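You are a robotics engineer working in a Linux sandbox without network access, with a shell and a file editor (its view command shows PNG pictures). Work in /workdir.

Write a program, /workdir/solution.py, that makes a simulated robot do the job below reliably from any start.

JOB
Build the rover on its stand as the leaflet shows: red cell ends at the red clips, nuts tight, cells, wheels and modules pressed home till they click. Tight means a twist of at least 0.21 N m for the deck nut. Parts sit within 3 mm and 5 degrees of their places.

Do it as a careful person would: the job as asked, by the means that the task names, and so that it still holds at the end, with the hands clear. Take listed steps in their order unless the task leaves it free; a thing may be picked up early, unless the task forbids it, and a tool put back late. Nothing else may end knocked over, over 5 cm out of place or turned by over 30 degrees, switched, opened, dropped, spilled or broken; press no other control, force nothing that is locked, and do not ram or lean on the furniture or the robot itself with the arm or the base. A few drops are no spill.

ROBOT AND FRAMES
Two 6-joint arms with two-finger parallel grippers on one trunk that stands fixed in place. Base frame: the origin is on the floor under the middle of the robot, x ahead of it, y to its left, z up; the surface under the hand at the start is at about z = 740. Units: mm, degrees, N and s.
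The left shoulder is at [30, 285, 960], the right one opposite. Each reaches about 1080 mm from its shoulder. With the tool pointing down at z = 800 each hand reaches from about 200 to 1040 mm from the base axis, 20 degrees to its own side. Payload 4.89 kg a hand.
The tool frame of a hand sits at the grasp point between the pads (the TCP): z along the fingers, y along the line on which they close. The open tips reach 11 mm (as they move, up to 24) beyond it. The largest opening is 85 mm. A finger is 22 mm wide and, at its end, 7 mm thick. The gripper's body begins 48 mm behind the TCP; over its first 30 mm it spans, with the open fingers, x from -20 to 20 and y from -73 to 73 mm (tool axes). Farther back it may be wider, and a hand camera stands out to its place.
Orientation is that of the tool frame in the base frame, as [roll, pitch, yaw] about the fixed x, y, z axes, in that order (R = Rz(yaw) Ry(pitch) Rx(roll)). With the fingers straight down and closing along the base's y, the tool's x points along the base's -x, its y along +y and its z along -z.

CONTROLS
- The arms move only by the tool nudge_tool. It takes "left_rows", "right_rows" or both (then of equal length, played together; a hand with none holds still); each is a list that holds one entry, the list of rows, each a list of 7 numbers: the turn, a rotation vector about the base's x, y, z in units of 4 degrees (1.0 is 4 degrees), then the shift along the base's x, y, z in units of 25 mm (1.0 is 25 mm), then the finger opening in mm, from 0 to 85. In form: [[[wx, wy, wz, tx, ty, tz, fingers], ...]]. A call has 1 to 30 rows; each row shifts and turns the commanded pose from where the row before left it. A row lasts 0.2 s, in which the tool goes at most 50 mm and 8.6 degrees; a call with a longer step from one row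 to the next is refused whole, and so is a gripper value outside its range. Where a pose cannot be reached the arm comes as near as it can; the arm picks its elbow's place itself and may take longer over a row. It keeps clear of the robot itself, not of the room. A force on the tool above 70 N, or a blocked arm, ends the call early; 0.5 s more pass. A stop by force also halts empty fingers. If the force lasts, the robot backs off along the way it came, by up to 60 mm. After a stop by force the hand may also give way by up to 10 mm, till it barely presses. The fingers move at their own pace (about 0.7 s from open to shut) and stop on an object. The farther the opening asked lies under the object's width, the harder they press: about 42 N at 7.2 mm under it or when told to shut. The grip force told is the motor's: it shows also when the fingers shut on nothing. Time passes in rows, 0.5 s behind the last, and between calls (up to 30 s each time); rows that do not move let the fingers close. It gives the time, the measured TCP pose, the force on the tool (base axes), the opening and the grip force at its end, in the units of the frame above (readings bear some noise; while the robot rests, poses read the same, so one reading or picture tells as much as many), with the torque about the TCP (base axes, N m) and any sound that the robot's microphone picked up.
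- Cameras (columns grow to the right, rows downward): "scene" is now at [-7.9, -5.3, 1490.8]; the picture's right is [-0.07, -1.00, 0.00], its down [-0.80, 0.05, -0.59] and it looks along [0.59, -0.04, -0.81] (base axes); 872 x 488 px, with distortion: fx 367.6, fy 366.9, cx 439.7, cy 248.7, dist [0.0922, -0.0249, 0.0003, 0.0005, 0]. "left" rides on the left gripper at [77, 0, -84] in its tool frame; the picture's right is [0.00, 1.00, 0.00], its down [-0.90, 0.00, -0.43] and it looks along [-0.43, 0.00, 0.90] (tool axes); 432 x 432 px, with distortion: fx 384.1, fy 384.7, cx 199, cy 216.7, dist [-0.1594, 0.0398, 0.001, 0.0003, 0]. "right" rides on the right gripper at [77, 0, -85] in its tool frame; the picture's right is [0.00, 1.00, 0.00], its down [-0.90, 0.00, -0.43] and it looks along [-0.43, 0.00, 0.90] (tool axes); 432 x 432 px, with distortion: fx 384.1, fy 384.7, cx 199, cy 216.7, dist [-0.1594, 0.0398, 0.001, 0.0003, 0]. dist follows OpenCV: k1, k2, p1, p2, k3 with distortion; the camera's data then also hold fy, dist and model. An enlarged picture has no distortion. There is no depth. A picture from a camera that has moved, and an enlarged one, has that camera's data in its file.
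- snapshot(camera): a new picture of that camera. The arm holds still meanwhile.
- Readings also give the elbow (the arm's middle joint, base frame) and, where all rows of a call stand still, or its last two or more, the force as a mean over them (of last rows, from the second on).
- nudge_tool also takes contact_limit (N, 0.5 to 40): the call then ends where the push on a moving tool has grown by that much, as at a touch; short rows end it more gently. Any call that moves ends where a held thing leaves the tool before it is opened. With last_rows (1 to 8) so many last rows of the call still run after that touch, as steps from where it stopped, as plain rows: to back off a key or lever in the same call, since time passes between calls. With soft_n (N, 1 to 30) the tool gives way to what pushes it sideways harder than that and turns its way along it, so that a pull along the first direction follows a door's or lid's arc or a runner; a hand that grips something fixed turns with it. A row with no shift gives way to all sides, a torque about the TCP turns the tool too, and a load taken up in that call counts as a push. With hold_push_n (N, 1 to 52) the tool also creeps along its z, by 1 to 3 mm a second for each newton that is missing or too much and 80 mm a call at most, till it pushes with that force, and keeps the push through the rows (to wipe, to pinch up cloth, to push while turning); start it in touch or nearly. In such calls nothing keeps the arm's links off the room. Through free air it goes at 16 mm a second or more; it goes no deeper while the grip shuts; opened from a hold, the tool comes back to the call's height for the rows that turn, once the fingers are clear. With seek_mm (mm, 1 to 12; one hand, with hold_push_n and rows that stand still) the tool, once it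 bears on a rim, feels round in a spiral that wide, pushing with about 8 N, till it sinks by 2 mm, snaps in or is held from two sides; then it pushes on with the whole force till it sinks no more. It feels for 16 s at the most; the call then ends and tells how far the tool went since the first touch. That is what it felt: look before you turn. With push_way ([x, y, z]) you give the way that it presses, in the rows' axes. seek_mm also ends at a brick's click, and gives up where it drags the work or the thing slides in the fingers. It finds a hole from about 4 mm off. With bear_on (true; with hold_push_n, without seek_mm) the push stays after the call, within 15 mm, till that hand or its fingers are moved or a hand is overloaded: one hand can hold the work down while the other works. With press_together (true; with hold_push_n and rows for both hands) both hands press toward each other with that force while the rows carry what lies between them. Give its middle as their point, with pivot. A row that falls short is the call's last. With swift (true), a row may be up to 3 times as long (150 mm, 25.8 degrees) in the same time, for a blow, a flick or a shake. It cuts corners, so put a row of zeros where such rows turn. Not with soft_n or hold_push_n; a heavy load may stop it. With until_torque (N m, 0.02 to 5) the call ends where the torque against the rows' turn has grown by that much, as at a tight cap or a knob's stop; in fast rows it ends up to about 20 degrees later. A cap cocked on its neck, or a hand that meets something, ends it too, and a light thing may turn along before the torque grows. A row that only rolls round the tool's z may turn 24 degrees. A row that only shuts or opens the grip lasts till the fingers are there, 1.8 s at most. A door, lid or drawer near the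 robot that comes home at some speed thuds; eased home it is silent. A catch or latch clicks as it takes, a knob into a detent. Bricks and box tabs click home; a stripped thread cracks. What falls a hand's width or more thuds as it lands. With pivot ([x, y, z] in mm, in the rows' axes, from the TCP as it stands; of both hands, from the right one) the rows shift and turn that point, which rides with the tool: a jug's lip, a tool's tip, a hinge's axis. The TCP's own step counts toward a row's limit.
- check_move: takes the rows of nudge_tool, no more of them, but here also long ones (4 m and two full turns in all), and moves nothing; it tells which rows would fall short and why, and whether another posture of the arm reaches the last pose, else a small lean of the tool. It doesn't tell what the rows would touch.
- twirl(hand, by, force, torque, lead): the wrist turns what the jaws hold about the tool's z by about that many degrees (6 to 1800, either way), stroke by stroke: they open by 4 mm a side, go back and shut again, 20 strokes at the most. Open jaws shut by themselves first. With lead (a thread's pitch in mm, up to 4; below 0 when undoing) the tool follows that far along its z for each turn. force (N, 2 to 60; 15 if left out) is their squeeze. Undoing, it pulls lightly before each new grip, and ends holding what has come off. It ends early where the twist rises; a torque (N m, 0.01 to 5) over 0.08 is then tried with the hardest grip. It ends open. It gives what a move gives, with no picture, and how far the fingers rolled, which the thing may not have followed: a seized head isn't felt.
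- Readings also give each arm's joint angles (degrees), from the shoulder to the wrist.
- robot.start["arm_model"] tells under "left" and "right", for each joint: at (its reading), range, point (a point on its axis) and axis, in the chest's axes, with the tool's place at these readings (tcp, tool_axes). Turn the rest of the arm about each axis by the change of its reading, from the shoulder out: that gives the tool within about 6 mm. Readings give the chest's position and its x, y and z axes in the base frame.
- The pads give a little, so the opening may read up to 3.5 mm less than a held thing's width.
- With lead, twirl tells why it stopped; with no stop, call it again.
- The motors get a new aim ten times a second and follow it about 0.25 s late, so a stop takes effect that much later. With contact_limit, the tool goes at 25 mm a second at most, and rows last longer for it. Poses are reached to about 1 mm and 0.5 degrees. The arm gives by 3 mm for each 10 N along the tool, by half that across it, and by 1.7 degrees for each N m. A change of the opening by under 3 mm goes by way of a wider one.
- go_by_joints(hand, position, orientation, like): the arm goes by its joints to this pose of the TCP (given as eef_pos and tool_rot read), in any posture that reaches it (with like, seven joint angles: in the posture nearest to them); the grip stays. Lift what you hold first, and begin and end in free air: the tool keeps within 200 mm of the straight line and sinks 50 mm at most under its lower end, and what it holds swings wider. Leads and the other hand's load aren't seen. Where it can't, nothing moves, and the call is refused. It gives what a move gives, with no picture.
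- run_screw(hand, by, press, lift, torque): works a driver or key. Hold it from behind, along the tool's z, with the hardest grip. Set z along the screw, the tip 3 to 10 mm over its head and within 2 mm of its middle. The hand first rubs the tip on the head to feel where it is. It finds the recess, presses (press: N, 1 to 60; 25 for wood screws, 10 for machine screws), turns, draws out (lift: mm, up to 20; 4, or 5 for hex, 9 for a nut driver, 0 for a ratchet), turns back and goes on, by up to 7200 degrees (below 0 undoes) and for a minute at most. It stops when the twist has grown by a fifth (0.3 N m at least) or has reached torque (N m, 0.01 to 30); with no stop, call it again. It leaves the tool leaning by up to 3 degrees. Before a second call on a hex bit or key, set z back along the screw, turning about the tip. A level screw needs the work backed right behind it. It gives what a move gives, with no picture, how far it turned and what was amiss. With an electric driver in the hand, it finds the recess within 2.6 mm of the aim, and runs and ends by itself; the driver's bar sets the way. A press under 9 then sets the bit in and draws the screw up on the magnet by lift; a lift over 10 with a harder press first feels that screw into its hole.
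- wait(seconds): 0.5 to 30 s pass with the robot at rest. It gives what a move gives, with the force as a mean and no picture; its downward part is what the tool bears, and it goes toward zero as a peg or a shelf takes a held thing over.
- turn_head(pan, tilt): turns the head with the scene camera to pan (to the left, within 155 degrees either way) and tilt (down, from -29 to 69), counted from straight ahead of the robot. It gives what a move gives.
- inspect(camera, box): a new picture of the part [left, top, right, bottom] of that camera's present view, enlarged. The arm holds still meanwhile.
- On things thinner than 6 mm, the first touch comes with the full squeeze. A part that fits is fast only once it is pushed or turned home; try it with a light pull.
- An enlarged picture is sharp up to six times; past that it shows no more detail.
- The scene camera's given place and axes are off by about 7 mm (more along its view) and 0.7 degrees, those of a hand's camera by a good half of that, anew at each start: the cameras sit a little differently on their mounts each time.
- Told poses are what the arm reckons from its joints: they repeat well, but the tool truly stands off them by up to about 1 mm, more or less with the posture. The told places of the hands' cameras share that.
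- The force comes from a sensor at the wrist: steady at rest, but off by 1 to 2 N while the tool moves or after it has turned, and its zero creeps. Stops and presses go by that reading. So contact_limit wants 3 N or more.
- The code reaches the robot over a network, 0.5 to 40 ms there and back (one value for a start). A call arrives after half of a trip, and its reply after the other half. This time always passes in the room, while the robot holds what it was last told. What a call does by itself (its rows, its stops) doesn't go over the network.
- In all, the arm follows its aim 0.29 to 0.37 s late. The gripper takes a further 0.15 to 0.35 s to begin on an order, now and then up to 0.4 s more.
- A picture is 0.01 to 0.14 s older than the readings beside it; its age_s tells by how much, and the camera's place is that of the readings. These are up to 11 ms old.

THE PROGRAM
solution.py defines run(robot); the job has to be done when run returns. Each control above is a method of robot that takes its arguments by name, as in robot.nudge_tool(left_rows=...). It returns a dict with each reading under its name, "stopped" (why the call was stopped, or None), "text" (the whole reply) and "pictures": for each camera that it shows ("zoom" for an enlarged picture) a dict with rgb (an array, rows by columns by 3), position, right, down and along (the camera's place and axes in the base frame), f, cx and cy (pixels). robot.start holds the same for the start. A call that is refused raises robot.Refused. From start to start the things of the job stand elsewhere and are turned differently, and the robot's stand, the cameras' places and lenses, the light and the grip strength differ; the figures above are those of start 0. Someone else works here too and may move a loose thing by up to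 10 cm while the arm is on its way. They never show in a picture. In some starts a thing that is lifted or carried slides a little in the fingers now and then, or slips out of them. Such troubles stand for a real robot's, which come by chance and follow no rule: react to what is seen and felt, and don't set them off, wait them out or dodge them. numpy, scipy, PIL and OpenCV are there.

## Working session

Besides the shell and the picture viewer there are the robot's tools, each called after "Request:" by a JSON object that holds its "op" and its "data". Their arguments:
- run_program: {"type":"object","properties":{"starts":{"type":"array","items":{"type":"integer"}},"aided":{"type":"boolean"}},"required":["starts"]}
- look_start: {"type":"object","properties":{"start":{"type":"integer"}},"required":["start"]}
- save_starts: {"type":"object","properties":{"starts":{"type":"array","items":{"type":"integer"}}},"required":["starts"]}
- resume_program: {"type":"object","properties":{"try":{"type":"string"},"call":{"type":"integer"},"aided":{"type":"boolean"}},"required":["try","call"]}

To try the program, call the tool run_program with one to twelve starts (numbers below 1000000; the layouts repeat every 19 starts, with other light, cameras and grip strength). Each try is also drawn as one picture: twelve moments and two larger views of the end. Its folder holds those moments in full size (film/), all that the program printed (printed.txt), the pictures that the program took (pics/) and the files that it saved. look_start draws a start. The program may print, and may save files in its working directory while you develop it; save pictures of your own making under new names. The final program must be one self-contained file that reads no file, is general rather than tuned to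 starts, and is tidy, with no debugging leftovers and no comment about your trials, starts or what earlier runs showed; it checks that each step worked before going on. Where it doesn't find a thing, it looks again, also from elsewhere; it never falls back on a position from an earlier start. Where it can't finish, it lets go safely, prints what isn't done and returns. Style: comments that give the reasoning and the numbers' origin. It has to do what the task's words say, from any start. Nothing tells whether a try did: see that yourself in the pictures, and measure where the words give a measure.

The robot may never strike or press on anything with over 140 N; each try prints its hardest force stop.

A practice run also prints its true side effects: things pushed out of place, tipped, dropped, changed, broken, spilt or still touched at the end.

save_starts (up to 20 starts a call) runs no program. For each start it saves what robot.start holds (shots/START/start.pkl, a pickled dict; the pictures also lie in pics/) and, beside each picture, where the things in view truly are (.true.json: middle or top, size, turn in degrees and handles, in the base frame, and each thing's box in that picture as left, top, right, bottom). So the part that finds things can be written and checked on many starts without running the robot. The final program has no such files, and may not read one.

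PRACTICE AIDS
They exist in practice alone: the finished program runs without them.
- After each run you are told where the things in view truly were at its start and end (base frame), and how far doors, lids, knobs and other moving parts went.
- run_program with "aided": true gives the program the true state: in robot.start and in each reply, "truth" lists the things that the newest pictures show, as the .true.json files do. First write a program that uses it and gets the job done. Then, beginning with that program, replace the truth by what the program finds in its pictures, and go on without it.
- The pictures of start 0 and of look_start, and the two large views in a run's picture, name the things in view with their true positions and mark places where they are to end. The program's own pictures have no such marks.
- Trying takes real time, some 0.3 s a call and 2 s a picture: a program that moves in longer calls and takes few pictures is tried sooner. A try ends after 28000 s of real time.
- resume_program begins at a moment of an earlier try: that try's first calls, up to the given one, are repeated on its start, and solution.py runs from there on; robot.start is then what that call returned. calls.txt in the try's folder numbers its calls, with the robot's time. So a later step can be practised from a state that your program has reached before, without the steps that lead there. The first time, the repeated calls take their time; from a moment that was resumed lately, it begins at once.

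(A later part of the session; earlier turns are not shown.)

View /workdir/tmp/v.png

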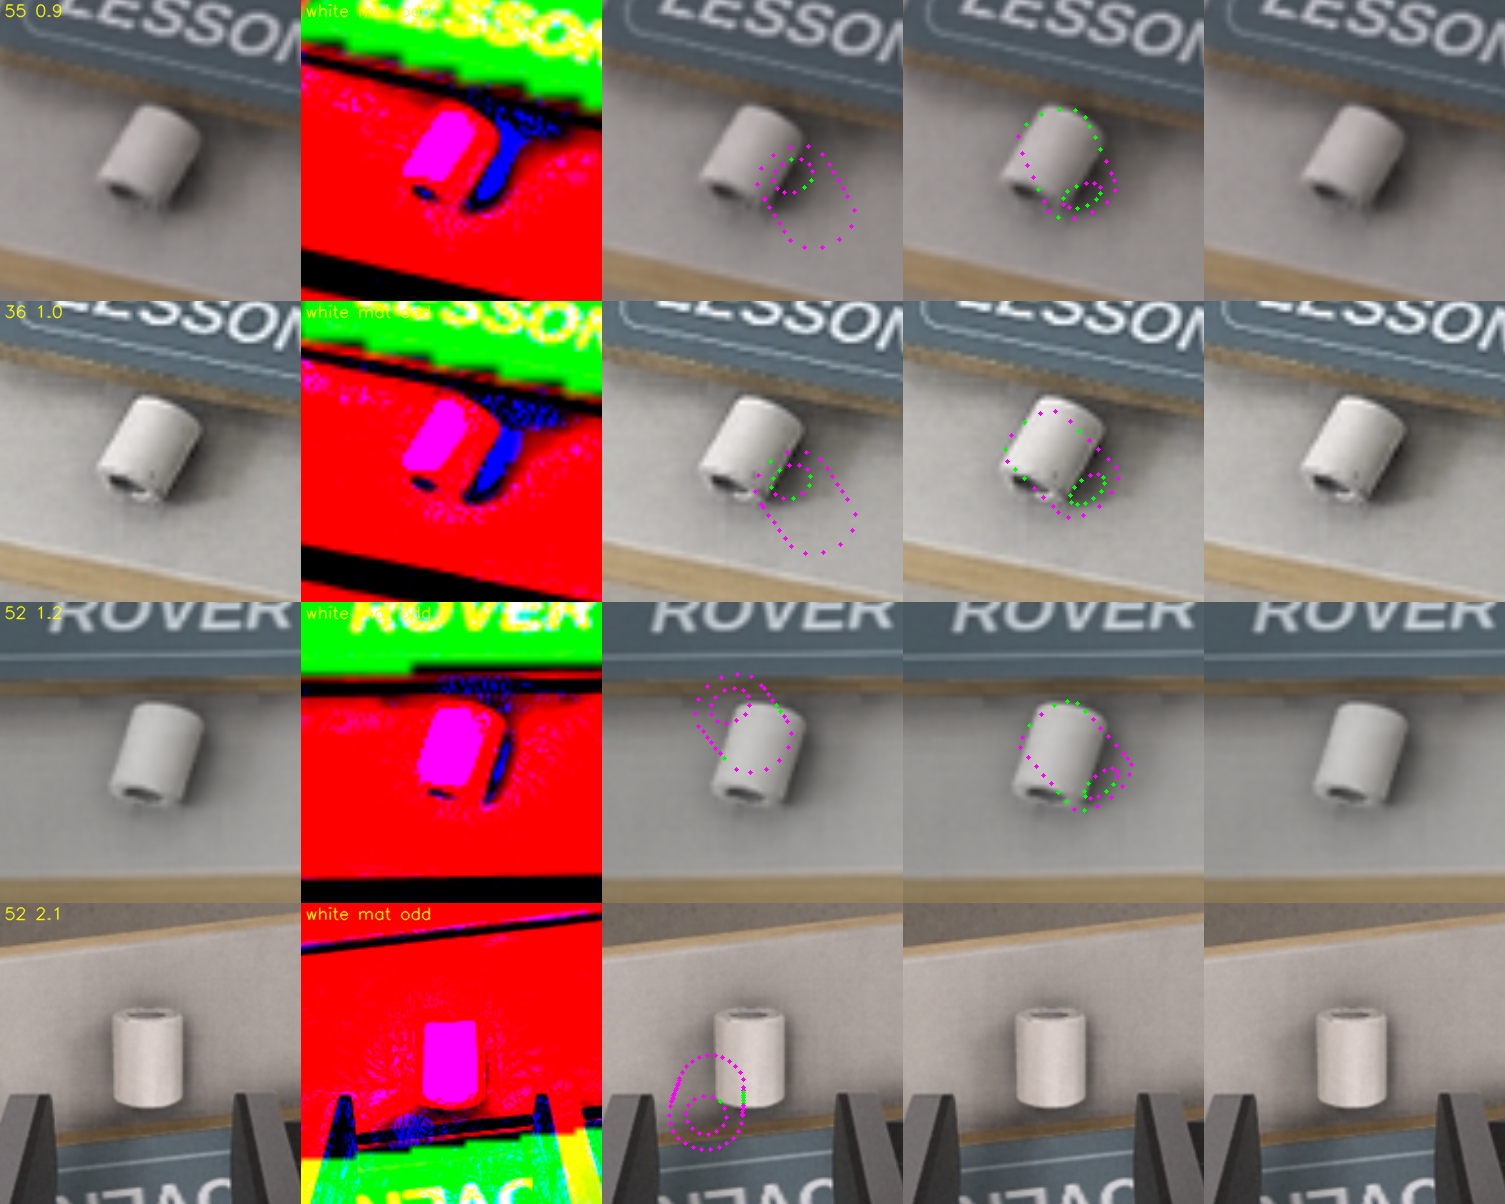

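```bash
cd /workdir && wc -l src/*.py && cat src/00_head.py && cat src/20_vision.py
```

```text
   205 src/00_head.py
   148 src/10_models.py
   353 src/20_vision.py
   234 src/30_bench.py
   198 src/40_arm.py
   210 src/50_plan.py
   551 src/60_build.py
  1899 total
"""Build the rover on its stand, step by step as the leaflet shows.

Every part is modelled as a few boxes and cylinders.  The same models serve to find a part in a
picture, to measure how it sits in the fingers, to choose a grasp that hits nothing and to check
that it is home.  Lengths are in mm, angles in degrees, forces in N; poses are 4 x 4 matrices.
"""
import copy
import functools
import itertools

import cv2
import numpy as np
from scipy import fft
from scipy.spatial.transform import Rotation


# ---------------------------------------------------------------------------------- geometry

EX, EY, EZ = np.eye(3)


def unit(v):
    return v / np.maximum(np.linalg.norm(v, axis=-1, keepdims=True), 1e-12)


def turn(vector):
    """The rotation matrix of a rotation vector in degrees."""
    return cv2.Rodrigues(np.radians(np.asarray(vector, float)))[0]


def turn_vector(rotation):
    return Rotation.from_matrix(rotation).as_rotvec(degrees=True)


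def angle_between(a, b):
    return float(np.degrees(np.arctan2(np.linalg.norm(np.cross(a, b)), np.dot(a, b))))


def swing(a, b):
    """The shortest rotation that takes direction a to direction b."""
    return turn(unit(np.cross(a, b)) * angle_between(a, b))


def frame(place=(0, 0, 0), rotation=np.eye(3)):
    pose = np.eye(4)
    pose[:3, :3], pose[:3, 3] = rotation, place
    return pose


def inverse(pose):
    return frame(-pose[:3, :3].T @ pose[:3, 3], pose[:3, :3].T)


def apply(pose, points):
    points = np.asarray(points, float)
    return (pose[:3, :3] @ points.reshape(-1, 3).T + pose[:3, 3:]).T.reshape(points.shape)


def shifted(pose, shift):
    return frame(pose[:3, 3] + shift, pose[:3, :3])


def twisted(pose, twist):
    """The pose turned about its own origin and shifted; twist = (turn, shift) in its own axes."""
    return pose @ frame(twist[3:], turn(twist[:3]))


def twist_between(a, b):
    step = inverse(a) @ b
    return np.r_[turn_vector(step[:3, :3]), step[:3, 3]]


def ramp(x, low, high):
    """0 at low, 1 at high, straight in between (high may be the smaller one)."""
    return np.clip((x - low) / (high - low), 0, 1)


# Paints.  METAL mirrors its surroundings and a HOLE shows what lies behind, so neither has a
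# colour of its own; HAND marks the gripper, which only hides things.
(BLUE, RED, ORANGE, YELLOW, GREEN, TEAL, PURPLE, BLACK, WHITE, WOOD,
 METAL, HOLE, HAND, NOTHING) = range(14)


BOX_EDGES = [(axis, np.insert(signs, axis, 0)) for axis in range(3) for signs in itertools.product((-1, 1), (-1, 1))]


class Solid:
    """A union of painted boxes and cylinders (a cylinder's axis is its own z)."""

    def __init__(self, poses, halves, rounds, paints):
        self.poses, self.halves = np.array(poses, float), np.array(halves, float)
        self.rounds, self.paints = np.array(rounds, bool), np.array(paints, int)

    def __add__(self, other):
        if not isinstance(other, Solid):                # the zero of an empty sum
            return self
        return Solid(*(np.concatenate([a, b]) for a, b in zip(self.columns(), other.columns())))

    __radd__ = __add__

    def __len__(self):
        return len(self.paints)

    def columns(self):
        return self.poses, self.halves, self.rounds, self.paints

    def at(self, pose):
        return Solid(pose @ self.poses, self.halves, self.rounds, self.paints)

    def only(self, keep):
        return Solid(*(column[keep] for column in self.columns()))

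    def local(self, vectors):
        """These vectors in each piece's own axes: an array of pieces x 3 x vectors."""
        axes = self.poses[:, :3, :3].transpose(0, 2, 1).reshape(-1, 3)
        return (np.float32(axes) @ np.float32(vectors).T).reshape(len(self), 3, len(vectors))

    def centres(self, origin):
        """Where each piece lies as seen from the origin, in its own axes."""
        return np.float32(self.poses[:, :3, :3].transpose(0, 2, 1) @ (self.poses[:, :3, 3] - origin)[..., None])

    def distances(self, points):
        """Signed distance of each point (columns) from each piece (rows)."""
        local, r = self.local(points) - self.centres(0), self.rounds
        local[r, 0] = np.sqrt(local[r, 0] ** 2 + local[r, 1] ** 2)
        out = np.abs(local) - np.float32(self.halves)[..., None]
        out[r, 1] = -1e3
        return np.sqrt((np.maximum(out, 0) ** 2).sum(1)) + np.minimum(out.max(1), 0)

    def near(self, point, reach):
        return self.only(self.distances(np.array([point], float))[:, 0] < reach)

    def cast(self, eye, rays):
        """For each unit ray from the eye: how far it gets, and the piece it hits (-1: none)."""
        centre, way, r = self.centres(eye), self.local(rays), self.rounds
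        way[np.abs(way) < 1e-7] = 1e-7
        halves = np.float32(self.halves)[..., None]
        middle, half = centre / way, halves / np.abs(way)       # where it is between each pair of faces
        (cx, cy), (wx, wy) = centre[r, :2].transpose(1, 0, 2), way[r, :2].transpose(1, 0, 2)
        square = wx * wx + wy * wy
        chord = (halves[r, 0] ** 2 - (cx * wy - cy * wx) ** 2 / square) / square
        middle[r, 0] = middle[r, 1] = (cx * wx + cy * wy) / square
        half[r, 0] = half[r, 1] = np.sign(chord) * np.sqrt(np.abs(chord))
        enter, leave = (middle - half).max(1), (middle + half).min(1)
        enter[(enter >= leave) | (enter < 0)] = np.inf
        depth = enter.min(0)
        return depth, np.where(np.isfinite(depth), (enter == depth).argmax(0), -1)

    def edges(self, eye, gap):
        """Points a gap apart on all edges and outlines, their tangents and their pieces."""
        found = []
        for k, (pose, half, is_round, _) in enumerate(zip(*self.columns())):
            lines = []
            if is_round:
                angles = np.linspace(0, 2 * np.pi, max(12, int(2 * np.pi * half[0] / gap)), False)
                ring = np.stack([np.cos(angles), np.sin(angles), 0 * angles], 1)
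                view = apply(inverse(pose), eye)
                for end in (-1, 1) if half[2] > 0.2 else (1,):
                    found.append((pose, k, ring * half[0] + EZ * end * half[2], ring[:, [1, 0, 2]] * (-1, 1, 0)))
                if np.hypot(*view[:2]) > half[0]:
                    for side in (-1, 1):
                        a = np.arctan2(view[1], view[0]) + side * np.arccos(half[0] / np.hypot(*view[:2]))
                        lines.append((2, half[0] * np.array([np.cos(a), np.sin(a), 0])))
            else:
                lines = [(axis, half * signs) for axis, signs in BOX_EDGES]
            for axis, middle in lines:
                length = 2 * half[axis] - 1.4           # corners are rounded, so stay off them
                if length > 0:
                    count = int(length / gap) + 1
                    along = (np.arange(count) + 0.5 - count / 2) * length / count
                    way = np.tile(np.eye(3)[axis], (count, 1))
                    found.append((pose, k, middle + along[:, None] * way, way))
        return (np.concatenate([apply(pose, p) for pose, _, p, _ in found]),
                np.concatenate([t @ pose[:3, :3].T for pose, _, _, t in found]),
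                np.concatenate([np.full(len(p), k) for _, k, p, _ in found]))

    def skin(self, gap):
        """Points about a gap apart all over the surface."""
        found = []
        for pose, half, is_round, _ in zip(*self.columns()):
            grid = np.stack(np.meshgrid(*(np.linspace(-1, 1, int(2 * h / gap) + 2) for h in half)), -1)
            grid = grid[np.abs(grid).max(-1) == 1]
            if is_round:
                grid[:, :2] = unit(grid[:, :2]) * np.abs(grid[:, :2]).max(1, keepdims=True)
            found.append(apply(pose, grid * half))
        points = np.concatenate(found)
        return points[self.distances(points).min(0) > -0.5]


def box(x, y, z, paint):
    """A box from its three ranges; a single number stands for a range about zero."""
    low, high = np.array([(-r, r) if np.isscalar(r) else sorted(r) for r in (x, y, z)], float).T
    return Solid([frame((low + high) / 2)], [(high - low) / 2], [False], [paint])


def rod(start, end, radius, paint):
    start, end = np.array(start, float), np.array(end, float)
    way = unit(end - start)
    rotation = swing(EZ, way if way[2] >= 0 else -way)
    return Solid([frame((start + end) / 2, rotation)],
                 [(radius, radius, np.linalg.norm(end - start) / 2)], [True], [paint])


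def post(z, radius, paint, x=0, y=0):
    return rod((x, y, z[0]), (x, y, z[1]), radius, paint)


# ------------------------------------------------------------------------------------ vision

MAT_COLOUR = np.array([0.80, 0.92, 1.0])        # the mat's slate blue in neutral light
# Hue, its tolerance and the saturation from which each coloured paint counts.  Sheen pales
# a paint to about half of its saturation; the mat's stays under 0.35.
HUES = {BLUE: (218, 16, 0.40), RED: (358, 12, 0.38), ORANGE: (25, 9, 0.45), YELLOW: (52, 11, 0.40),
        GREEN: (135, 22, 0.28), TEAL: (179, 12, 0.40), PURPLE: (274, 22, 0.28), WOOD: (39, 10, 0.18)}


class View:
    """An undistorted picture with its camera, white-balanced and scaled by the mat's brightness."""

    def __init__(self, picture, mount=np.eye(4), gains=np.ones(3), hands=None):
        axes = np.array([picture['right'], picture['down'], picture['along']]).T
        self.told = frame(picture['position'], Rotation.from_matrix(axes).as_matrix())
        self.pose = self.told @ mount
        self.f, self.centre = picture['f'], np.array([picture['cx'], picture['cy']])
        self.raw, self.hands = picture['rgb'], hands
        self.size = np.array(self.raw.shape[1::-1])
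        self.over_mat, self.glare = np.ones(self.raw.shape[:2], np.float32), False
        self.balance(gains)

    def balance(self, gains):
        self.image = cv2.GaussianBlur(self.raw.astype(np.float32), (0, 0), 0.7) * np.float32(gains / 255)
        self.hsv = cv2.cvtColor(self.image, cv2.COLOR_RGB2HSV)
        self.maps = {}
        hue, saturation, value = self.hsv.transpose(2, 0, 1)
        mat = (np.abs(hue - 203) < 25) & (saturation > 0.1) & (saturation < 0.33) & (value > 0.25)
        self.level = float(np.percentile(value[mat], 60)) if mat.mean() > 0.04 else 0.52

    def lenient(self, light=1.0):
        """The same view for a part that is known to be there and gets that share of the light.

        A flat face that mirrors a lamp loses its colour; a search can't allow for that, a measurement can.
        """
        view = copy.copy(self)
        view.level, view.maps, view.glare = light * self.level, {}, True
        return view

    @property
    def eye(self):
        return self.pose[:3, 3]

    def project(self, points):
        local = apply(inverse(self.pose), points)
        return local[..., :2] / np.maximum(local[..., 2:], 1) * self.f + self.centre

    def rays(self, pixels):
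        plane = (np.asarray(pixels, float) - self.centre) / self.f
        return unit(np.concatenate([plane, np.ones_like(plane[..., :1])], -1)) @ self.pose[:3, :3].T

    def on_level(self, pixels, z):
        rays = self.rays(pixels)
        return self.eye + rays * ((z - self.eye[2]) / np.minimum(rays[..., 2:], -1e-3))

    def inside(self, pixels, margin=0):
        within = (pixels >= margin) & (pixels <= self.size - 1 - margin)
        return within[..., 0] & within[..., 1]

    def scale(self, point):
        """Pixels per mm at that point."""
        return self.f / max(apply(inverse(self.pose), point)[2], 1)

    def fineness(self):
        """Pixels per mm on the mat, in the middle of the picture."""
        return max(0.5, self.scale(self.on_level(self.size / 2, PLATE_HEIGHT + MAT_Z)))

    def set_mat(self, mat):
        """Note which pixels have the mat behind them: only there does white tell anything."""
        coarse = np.stack(np.meshgrid(*(np.arange(1, n, 3) for n in self.size)), -1)
        local = apply(inverse(mat.poses[0]), self.on_level(coarse, mat.poses[0, 2, 3] + mat.halves[0, 2]))
        within = (np.abs(local[..., :2]) < mat.halves[0, :2] - 2).all(-1)
        self.over_mat = cv2.resize(np.float32(within), tuple(map(int, self.size)))

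    def telling(self, paint):
        """For each pixel, 1 if finding that paint there means something."""
        return self.over_mat if paint == WHITE else np.ones_like(self.over_mat)

    def oddness(self):
        """How unlike each pixel is to all that lie 22 mm from it: 1 on a small thing, 0 along an edge."""
        if NOTHING not in self.maps:
            value = cv2.GaussianBlur(self.hsv[..., 2], (0, 0), self.fineness())
            reach, least = int(22 * self.fineness()), np.inf
            padded = np.pad(value, reach, 'edge')
            for angle in np.radians(np.arange(0, 360, 6)):
                row, column = (reach + round(reach * part) for part in (np.sin(angle), np.cos(angle)))
                least = np.minimum(least, np.abs(padded[row:, column:][:self.size[1], :self.size[0]] - value))
            self.maps[NOTHING] = np.float32(ramp(least / self.level, 0.01, 0.06))
        return self.maps[NOTHING]

    def likeness(self, paint):
        """For each pixel, from 0 to 1, how well it passes for that paint."""
        if paint not in self.maps:
            hue, saturation, value = self.hsv.transpose(2, 0, 1)
            bright = value / self.level
            if paint in HUES:
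                middle, tolerance, pale = HUES[paint]
                off = np.abs((hue - middle + 180) % 360 - 180)
                like = (ramp(off, 1.7 * tolerance, tolerance) * ramp(saturation, pale - 0.08, pale + 0.06)
                        * ramp(bright, 0.15, 0.3))
            elif paint == BLACK:
                chroma = saturation * bright
                like = ramp(bright, 0.95, 0.6) * np.maximum(ramp(chroma, 0.2, 0.1), ramp(bright, 0.65, 0.4))
            elif paint == WHITE:
                warm = np.abs(hue - 203) > 45                   # the mat is always bluish
                like = ramp(bright, 0.7, 1.0) * ramp(saturation, np.where(warm, 0.26, 0.17), np.where(warm, 0.16, 0.09))
            elif paint == HOLE:                                 # darker than what lies within 5 mm
                size = 2 * int(5 * self.fineness()) + 1
                like = ramp(value / np.maximum(cv2.dilate(value, np.ones((size, size))), 0.01), 0.9, 0.65)
            else:
                like = np.full_like(hue, 0.5)
            self.maps[paint] = like.astype(np.float32)
        return self.maps[paint]

    def passing(self, paint):
        """Like likeness, but in a lenient view the paint may also be paled to a tint or a grey."""
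        if not self.glare or paint >= WHITE:
            return self.likeness(paint)
        if (paint, WHITE) not in self.maps:
            hue, saturation, value = self.hsv.transpose(2, 0, 1)
            like = 0.45 * ramp(saturation, 0.14, 0.09)
            if paint in HUES:
                middle, tolerance, _ = HUES[paint]
                off = np.abs((hue - middle + 180) % 360 - 180)
                like = np.maximum(like, 0.9 * ramp(off, 1.7 * tolerance, tolerance) * ramp(saturation, 0.06, 0.16))
            self.maps[paint, WHITE] = np.float32(np.maximum(like * ramp(value / self.level, 0.5, 0.8), self.likeness(paint)))
        return self.maps[paint, WHITE]


def sample(image, pixels):
    pixels = pixels.astype(np.float32)
    return cv2.remap(image, pixels[..., 0], pixels[..., 1], cv2.INTER_LINEAR, borderMode=cv2.BORDER_REPLICATE)


class Outline:
    """The colour borders that a solid should show in a view, and where the picture has them.

    shift is how far (pixels, along normals) each border really lies from where it is expected,
    weight how clear it is, and slope the change of shift per mm that its point moves.
    """

    def __init__(self, view, solid, reach, others=None):
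        scale = view.scale(solid.poses[:, :3, 3].mean(0))
        points, tangents, pieces = solid.edges(view.eye, max(1.0, 4 / scale))
        pixels = view.project(points)
        along = unit(view.project(points + 0.1 * tangents) - pixels)
        normals = np.stack([-along[:, 1], along[:, 0]], 1)
        keep = view.inside(pixels, 3)
        scene = sum(s for s in (solid, others, view.hands) if s is not None)
        distance = np.linalg.norm(points - view.eye, axis=1)
        keep[keep] = scene.cast(view.eye, view.rays(pixels[keep]))[0] > distance[keep] - 0.6
        points, pixels, normals, along, pieces = (a[keep] for a in (points, pixels, normals, along, pieces))
        hits = [scene.cast(view.eye, view.rays(pixels + side * 0.3 * scale * normals))[1] for side in (-1, 1)]
        paints = [np.where(hit < 0, NOTHING, scene.paints[hit]) for hit in hits]
        keep = (((hits[0] == pieces) | (hits[1] == pieces)) & (paints[0] != paints[1])
                & (np.minimum(*paints) < METAL))
        if view.hands is not None:                      # stay well off the fingers' outline
            for side in (-1, 1):
                beside = view.rays(pixels + side * (1.0 * scale + 2) * normals)
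                keep &= view.hands.cast(view.eye, beside)[1] < 0
        self.points, self.pixels, self.normals, self.pieces = (a[keep] for a in (points, pixels, normals, pieces))
        self.paints, self.scale = [p[keep] for p in paints], scale
        self.slope = np.stack([((view.project(self.points + 0.1 * axis) - self.pixels) * self.normals).sum(1) / 0.1
                               for axis in np.eye(3)], 1)
        self.shift = self.weight = np.zeros(0)
        if keep.any():
            self.search(view, along[keep], max(2.5, reach * scale))

    def search(self, view, along, reach):
        side = 3                                        # the colours are read this many pixels off
        steps = np.arange(-int(reach) - side - 1, int(reach) + side + 2)
        line = self.pixels[:, None] + steps[None, :, None] * self.normals[:, None]
        colours = sum(sample(view.image, line + k * along[:, None]) for k in (-1.3, 0, 1.3)) / 3
        strength = np.linalg.norm(np.gradient(colours, axis=1), axis=2) / view.level
        fits = np.ones_like(strength)
        for paint in np.unique(self.paints):
            if paint < METAL:
                passing, like = sample(view.passing(paint), line), sample(view.likeness(paint), line)
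                for sign, paints in zip((-1, 1), self.paints):
                    own, across = np.roll(passing, -sign * side, 1), np.roll(like, sign * side, 1)
                    fits[paints == paint] *= ((0.08 + 0.92 * own) * (1 - 0.6 * across))[paints == paint]
        peak = (strength >= np.roll(strength, 1, 1)) & (strength > np.roll(strength, -1, 1)) & (np.abs(steps) <= reach)
        clear = peak * np.sqrt(fits) * strength / (strength + 0.06)
        best = (clear * np.exp(-0.7 * (steps / reach) ** 2)).argmax(1).clip(1, len(steps) - 2)
        rows = np.arange(len(best))
        before, top, after = (strength[rows, best + k] for k in (-1, 0, 1))
        self.shift = steps[best] + np.clip(0.5 * (after - before) / np.maximum(2 * top - before - after, 1e-6), -1, 1)
        self.weight = clear[rows, best] * view.inside(self.pixels + self.shift[:, None] * self.normals, 2)

    def equations(self, pose, reach):
        """Weighted rows of "a twist of that pose moves each border to where it is seen"."""
        local, slope = apply(inverse(pose), self.points), self.slope @ pose[:3, :3]
        jacobian = np.hstack([np.radians(np.cross(local, slope)), slope])
        # Single borders are good to about 0.3 pixels or 0.1 mm, but neighbours err alike.
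        error = 3 * np.hypot(0.3, 0.1 * self.scale)
        weight = self.weight / np.sqrt(1 + (self.shift / max(0.6, 0.4 * reach * self.scale)) ** 2) / error
        return jacobian * weight[:, None], self.shift * weight

    def agreement(self):
        """How much of the expected outline is there, from 0 to about 0.8."""
        return self.weight * np.exp(-0.5 * (self.shift / np.hypot(0.9, 0.3 * self.scale)) ** 2)


def fit(views, solid, pose, spread, reaches=(4, 2.5, 1.5, 1, 0.7), others=None):
    """Move a solid from a guessed pose onto its outline in the views; give the pose and the match.

    spread is how far the guess may be off (turns, then shifts, in the pose's own axes) or a
    6 x 6 matrix that takes a twist to its size in such units.
    """
    guess, stiffness = pose, np.diag(1 / np.array(spread, float)) if np.ndim(spread) == 1 else spread
    for reach in reaches:
        outlines = [Outline(view, solid.at(pose), reach, others) for view in views]
        rows = [o.equations(pose, reach) for o in outlines] + [(stiffness, stiffness @ twist_between(pose, guess))]
        pose = twisted(pose, np.linalg.lstsq(*(np.concatenate(r) for r in zip(*rows)), rcond=None)[0])
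    seen = np.concatenate([Outline(view, solid.at(pose), reaches[-1], others).agreement() for view in views])
    return pose, float(seen.sum() / (len(seen) + 5))


def patch(view, point, radius, fineness):
    """A square grid of pixels round a point, with so many to the mm."""
    count = int(radius * fineness)
    steps = np.arange(-count, count + 1) * view.scale(point) / fineness
    return view.project(point) + np.stack(np.meshgrid(steps, steps), -1)


def in_sight(view, pixels, distance, others):
    """Which of these pixels are in the picture, with nothing known nearer than that distance."""
    free = view.inside(pixels)
    for solid in (others, view.hands):
        if solid is not None and len(solid):
            depth = solid.cast(view.eye, view.rays(pixels).reshape(-1, 3))[0].reshape(free.shape)
            free &= depth > distance
    return free


def drawn(view, solid, pixels):
    """The paint and the distance of the solid in each of these pixels."""
    rays = view.rays(pixels).reshape(-1, 3)
    depth, piece = solid.cast(view.eye, rays)
    paints = np.where(piece < 0, NOTHING, solid.paints[piece])
    metal = np.flatnonzero(paints == METAL)             # it looks white where it mirrors the ceiling
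    paints[metal[solid.distances(view.eye + rays[metal] * depth[metal, None] + EZ).min(0) > 0.7]] = WHITE
    return paints.reshape(pixels.shape[:2]), depth.reshape(pixels.shape[:2])


def rim(paints, width):
    """A band of that many pixels round what is drawn, one pixel off it."""
    inside = np.uint8(paints != NOTHING)
    return cv2.dilate(inside, np.ones((2 * width + 3,) * 2)) > cv2.dilate(inside, np.ones((3, 3)))


def shown(view, kind, pose, others):
    """The share of a part at that pose that the view would show."""
    pixels = patch(view, apply(pose, kind.middle), kind.radius, 12 / kind.radius)
    paints, depth = drawn(view, kind.solid.at(pose), pixels)
    return (in_sight(view, pixels, depth - 1, others) & (paints != NOTHING)).sum() / max(1, (paints != NOTHING).sum())


def colour_match(view, kind, pose, others):
    """From 0 to 1: each paint is where it should be, and the key paint ends where the part does."""
    middle = apply(pose, kind.middle)
    pixels = patch(view, middle, kind.radius + 5, min(1.5, 60 / kind.radius))
    paints, depth = drawn(view, kind.solid.at(pose), pixels)
    free = in_sight(view, pixels, np.where(paints == NOTHING, np.linalg.norm(middle - view.eye), depth - 1), others)
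    due = np.array([(paints == p) & free for p in kind.paints])
    if due.sum() < 0.15 * (paints != NOTHING).sum():
        return 0.0
    met = due * np.array([sample(view.passing(p), pixels) for p in kind.paints])
    # A paint that shows where another should is as wrong as one that is missing.
    stray = ~due * (due - met).sum(0) * np.array([sample(view.likeness(p), pixels) for p in kind.paints])
    areas = (due + stray).sum((1, 2))
    shares = np.sqrt(areas)                             # small paints count for more than their area
    found = (met.sum((1, 2)) / np.maximum(areas, 1)) @ shares / shares.sum()
    beyond = sample(view.likeness(kind.key) * (0.3 + 0.7 * view.telling(kind.key)), pixels)[rim(paints, 3) & free]
    return float(found * (1 - (0.4 if kind.key == BLACK else 0.8) * beyond.sum() / (len(beyond) + 1)))


def guesses(view, kind, spot, slack, others):
    """Resting poses within slack of a spot on the floor that suit the colours best."""
    fineness = min(0.9, 28 / kind.radius)
    point = spot + EZ * min(kind.radius, 12)
    wide, narrow = (patch(view, point, kind.radius + 7 + extra, fineness) for extra in (slack, 0))
    free = in_sight(view, wide, np.linalg.norm(point - view.eye) + 10, others)
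    blur = 0.3 * view.scale(point) / fineness
    size, places = (fft.next_fast_len(len(wide), True),) * 2, len(wide) - len(narrow) + 1
    telling = {p: sample(view.telling(p), wide) * free for p in kind.paints}
    seen = {p: sample(cv2.GaussianBlur(view.likeness(p), (0, 0), blur), wide) * telling[p] for p in kind.paints}
    shade = sample(cv2.GaussianBlur(view.hsv[..., 2], (0, 0), blur), wide) / view.level
    borders = ramp(np.hypot(*np.gradient(shade)), 0.01, 0.06) * free
    # A paint counts for a pose where it is seen and against it where not.  The key paint counts
    # against it on the rim, and a change of shade for it on the borders between its paints.
    spectra = fft.rfft2(np.float32([2 * seen[p] - 0.8 * telling[p] for p in seen]
                                   + [-0.5 * seen[kind.key], borders - cv2.GaussianBlur(borders, (0, 0), 3)]), size)
    found, usual = [], 0
    for up in kind.ups:
        is_round = kind.axis is not None and abs(up @ kind.axis) > 0.5
        best = []
        for yaw in [0] if is_round else np.arange(0, 360, 6 if kind.radius > 60 else 15):
            pose = kind.resting(up, yaw, spot)
            paints = drawn(view, kind.solid.at(pose), narrow)[0]
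            lines = cv2.morphologyEx(np.uint8(paints), cv2.MORPH_GRADIENT, cv2.getStructuringElement(cv2.MORPH_CROSS, (3, 3)))
            stencils = fft.rfft2(np.float32([paints == p for p in seen] + [rim(paints, 2), lines > 0]), size)
            score = fft.irfft2((spectra * stencils.conj()).sum(0), size)[:places, :places]
            row, column = np.array(np.unravel_index(score.argmax(), score.shape)) + len(narrow) // 2
            best.append((score.max(), yaw, shifted(pose, view.on_level(wide[row, column], point[2]) - point)))
        first = max(best, key=lambda b: b[0])
        # A part that is nearly alike from both ends needs the opposite heading tried as well.
        back = [b for b in best if abs((b[1] - first[1]) % 360 - 180) < 40 and kind.ends_differ]
        found += [first] + ([max(back, key=lambda b: b[0])] if back else [])
        usual = usual or len(found)
    # The usual way up is always tried, and so are the three best of the others.
    found[usual:] = sorted(found[usual:], key=lambda b: -b[0])[:3]
    return [pose for top, _, pose in found if top > max(0, 0.6 * max(b[0] for b in found))]


def stiffness_of(pose, kind, spread):
    """The matrix for fit from a spread given in the axes that the pose is given in."""
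    own = np.zeros((6, 6))
    own[:3, :3] = own[3:, 3:] = pose[:3, :3]
    stiffness = own / np.array(spread)[:, None]
    return stiffness if kind.axis is None else np.vstack([stiffness, np.r_[kind.axis, 0, 0, 0]])


def resting_spread(pose, kind, tilt, lift):
    """For a part that lies on something: tilt and lift say how firmly."""
    return stiffness_of(pose, kind, (tilt, tilt, 10, 6, 6, lift))


def settle(views, kind, pose, others, spread, reaches=(4, 2.5, 1.5, 1, 0.7)):
    """Fit a part in the views; give its pose and a score that is about 0.3 to 0.7 if it is there."""
    pose, edges = fit(views, kind.solid, pose, spread, reaches, others)
    colours = [c for c in (colour_match(view, kind, pose, others) for view in views) if c > 0]
    return pose, edges * float(np.mean(colours or [0]))


def blobs(view, kind, others):
    """The pixels round which there is most of the kind's key paint, not counting known things."""
    shrink = 0.4 / view.fineness()
    like = view.likeness(kind.key) * view.telling(kind.key)
    if kind.key == WHITE:
        like = like + view.oddness() * (1 - view.over_mat)
    like = cv2.resize(like, None, None, shrink, shrink, cv2.INTER_AREA)
    pixels = (np.stack(np.meshgrid(*map(np.arange, like.shape[::-1])), -1) + 0.5) / shrink - 0.5
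    some = like > 0.1
    if some.any() and others:                           # a part may have dropped on the plate or the deck
        behind = drawn(view, others + view.hands, pixels[some][None])[0][0]
        like[some] *= np.isin(behind, (NOTHING, BLUE, ORANGE)) & (behind != kind.key)
    size = 0.4 * min(0.5 * kind.radius, 22)
    peaks = cv2.GaussianBlur(like, (0, 0), size) - 0.8 * cv2.GaussianBlur(like, (0, 0), 3 * size)
    top = (peaks == cv2.dilate(peaks, np.ones((2 * int(size) + 3,) * 2))) & (peaks > 0.025)
    return pixels[top][np.argsort(-peaks[top])]
```

```bash
cd /workdir; cat dev/t_white.py
```

```text
exec(open('/workdir/dev/load.py').read())
def truth_spacer(D):
    for d in D:
        for t in d['truth'] or []:
            if 'spacer' in t['name'] and t['centre'][2]<752: return np.array(t['centre'],float)
def show(tag,v,b,pt):
    v.set_mat(MAT.at(b.rover)); b.loose=[p for p in b.loose if p.kind is not SPACER]
    p=b.detect(v,SPACER,v.project(pt),b.things()); o=Outline(v,p.solid(),1.5 if p.score else 1,b.things().near(pt,100)) if p.score else None
    q=Part(SPACER,p.pose); b.loose.append(q); q.score=0; ok=b.measure(v,q) if p.score else 0
    print(tag,f'detect {p.score:.2f} t{p.tipped():.0f} off {np.linalg.norm((p.middle()-pt)[:2]):.0f} col {colour_match(v,SPACER,p.pose,None):.2f} measure {q.score:.2f} t{q.tipped():.0f}', o and np.percentile(o.weight,(20,50,80)).round(2))
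for run in ('013_start55','012_start36','011_start33','013_start52','011_start27','011_start21','013_start40','011_start20','012_start37'):
    D=views_of(run); c=truth_spacer(D); n=max(i for i,d in enumerate(D) if d['tag']=='calibrate_hand'); k=0
    for i,d in enumerate(D[:30]):
        if i==0 or d['tag'] not in('scene','peer','take') or d['tag']=='scene' and i>2: continue
        if d['truth'] and i>2 and not any('spacer' in t['name'] and np.linalg.norm(t['centre']-c)<4 for t in d['truth']): continue
        v=view_of(d); b=bench_from(D[max(i,n+1)])
        if v.inside(v.project(c),25) and k<3: show(f'REAL {run[9:]} v{i} {d["tag"]}',v,b,c); k+=1
D=views_of('013_start55')
for i in (13,14,18,19,22,26,34,36): show(f'PHANTOM v{i}',view_of(D[i]),bench_from(D[i]),D[i]['fits'][0][1][:3,3])
```

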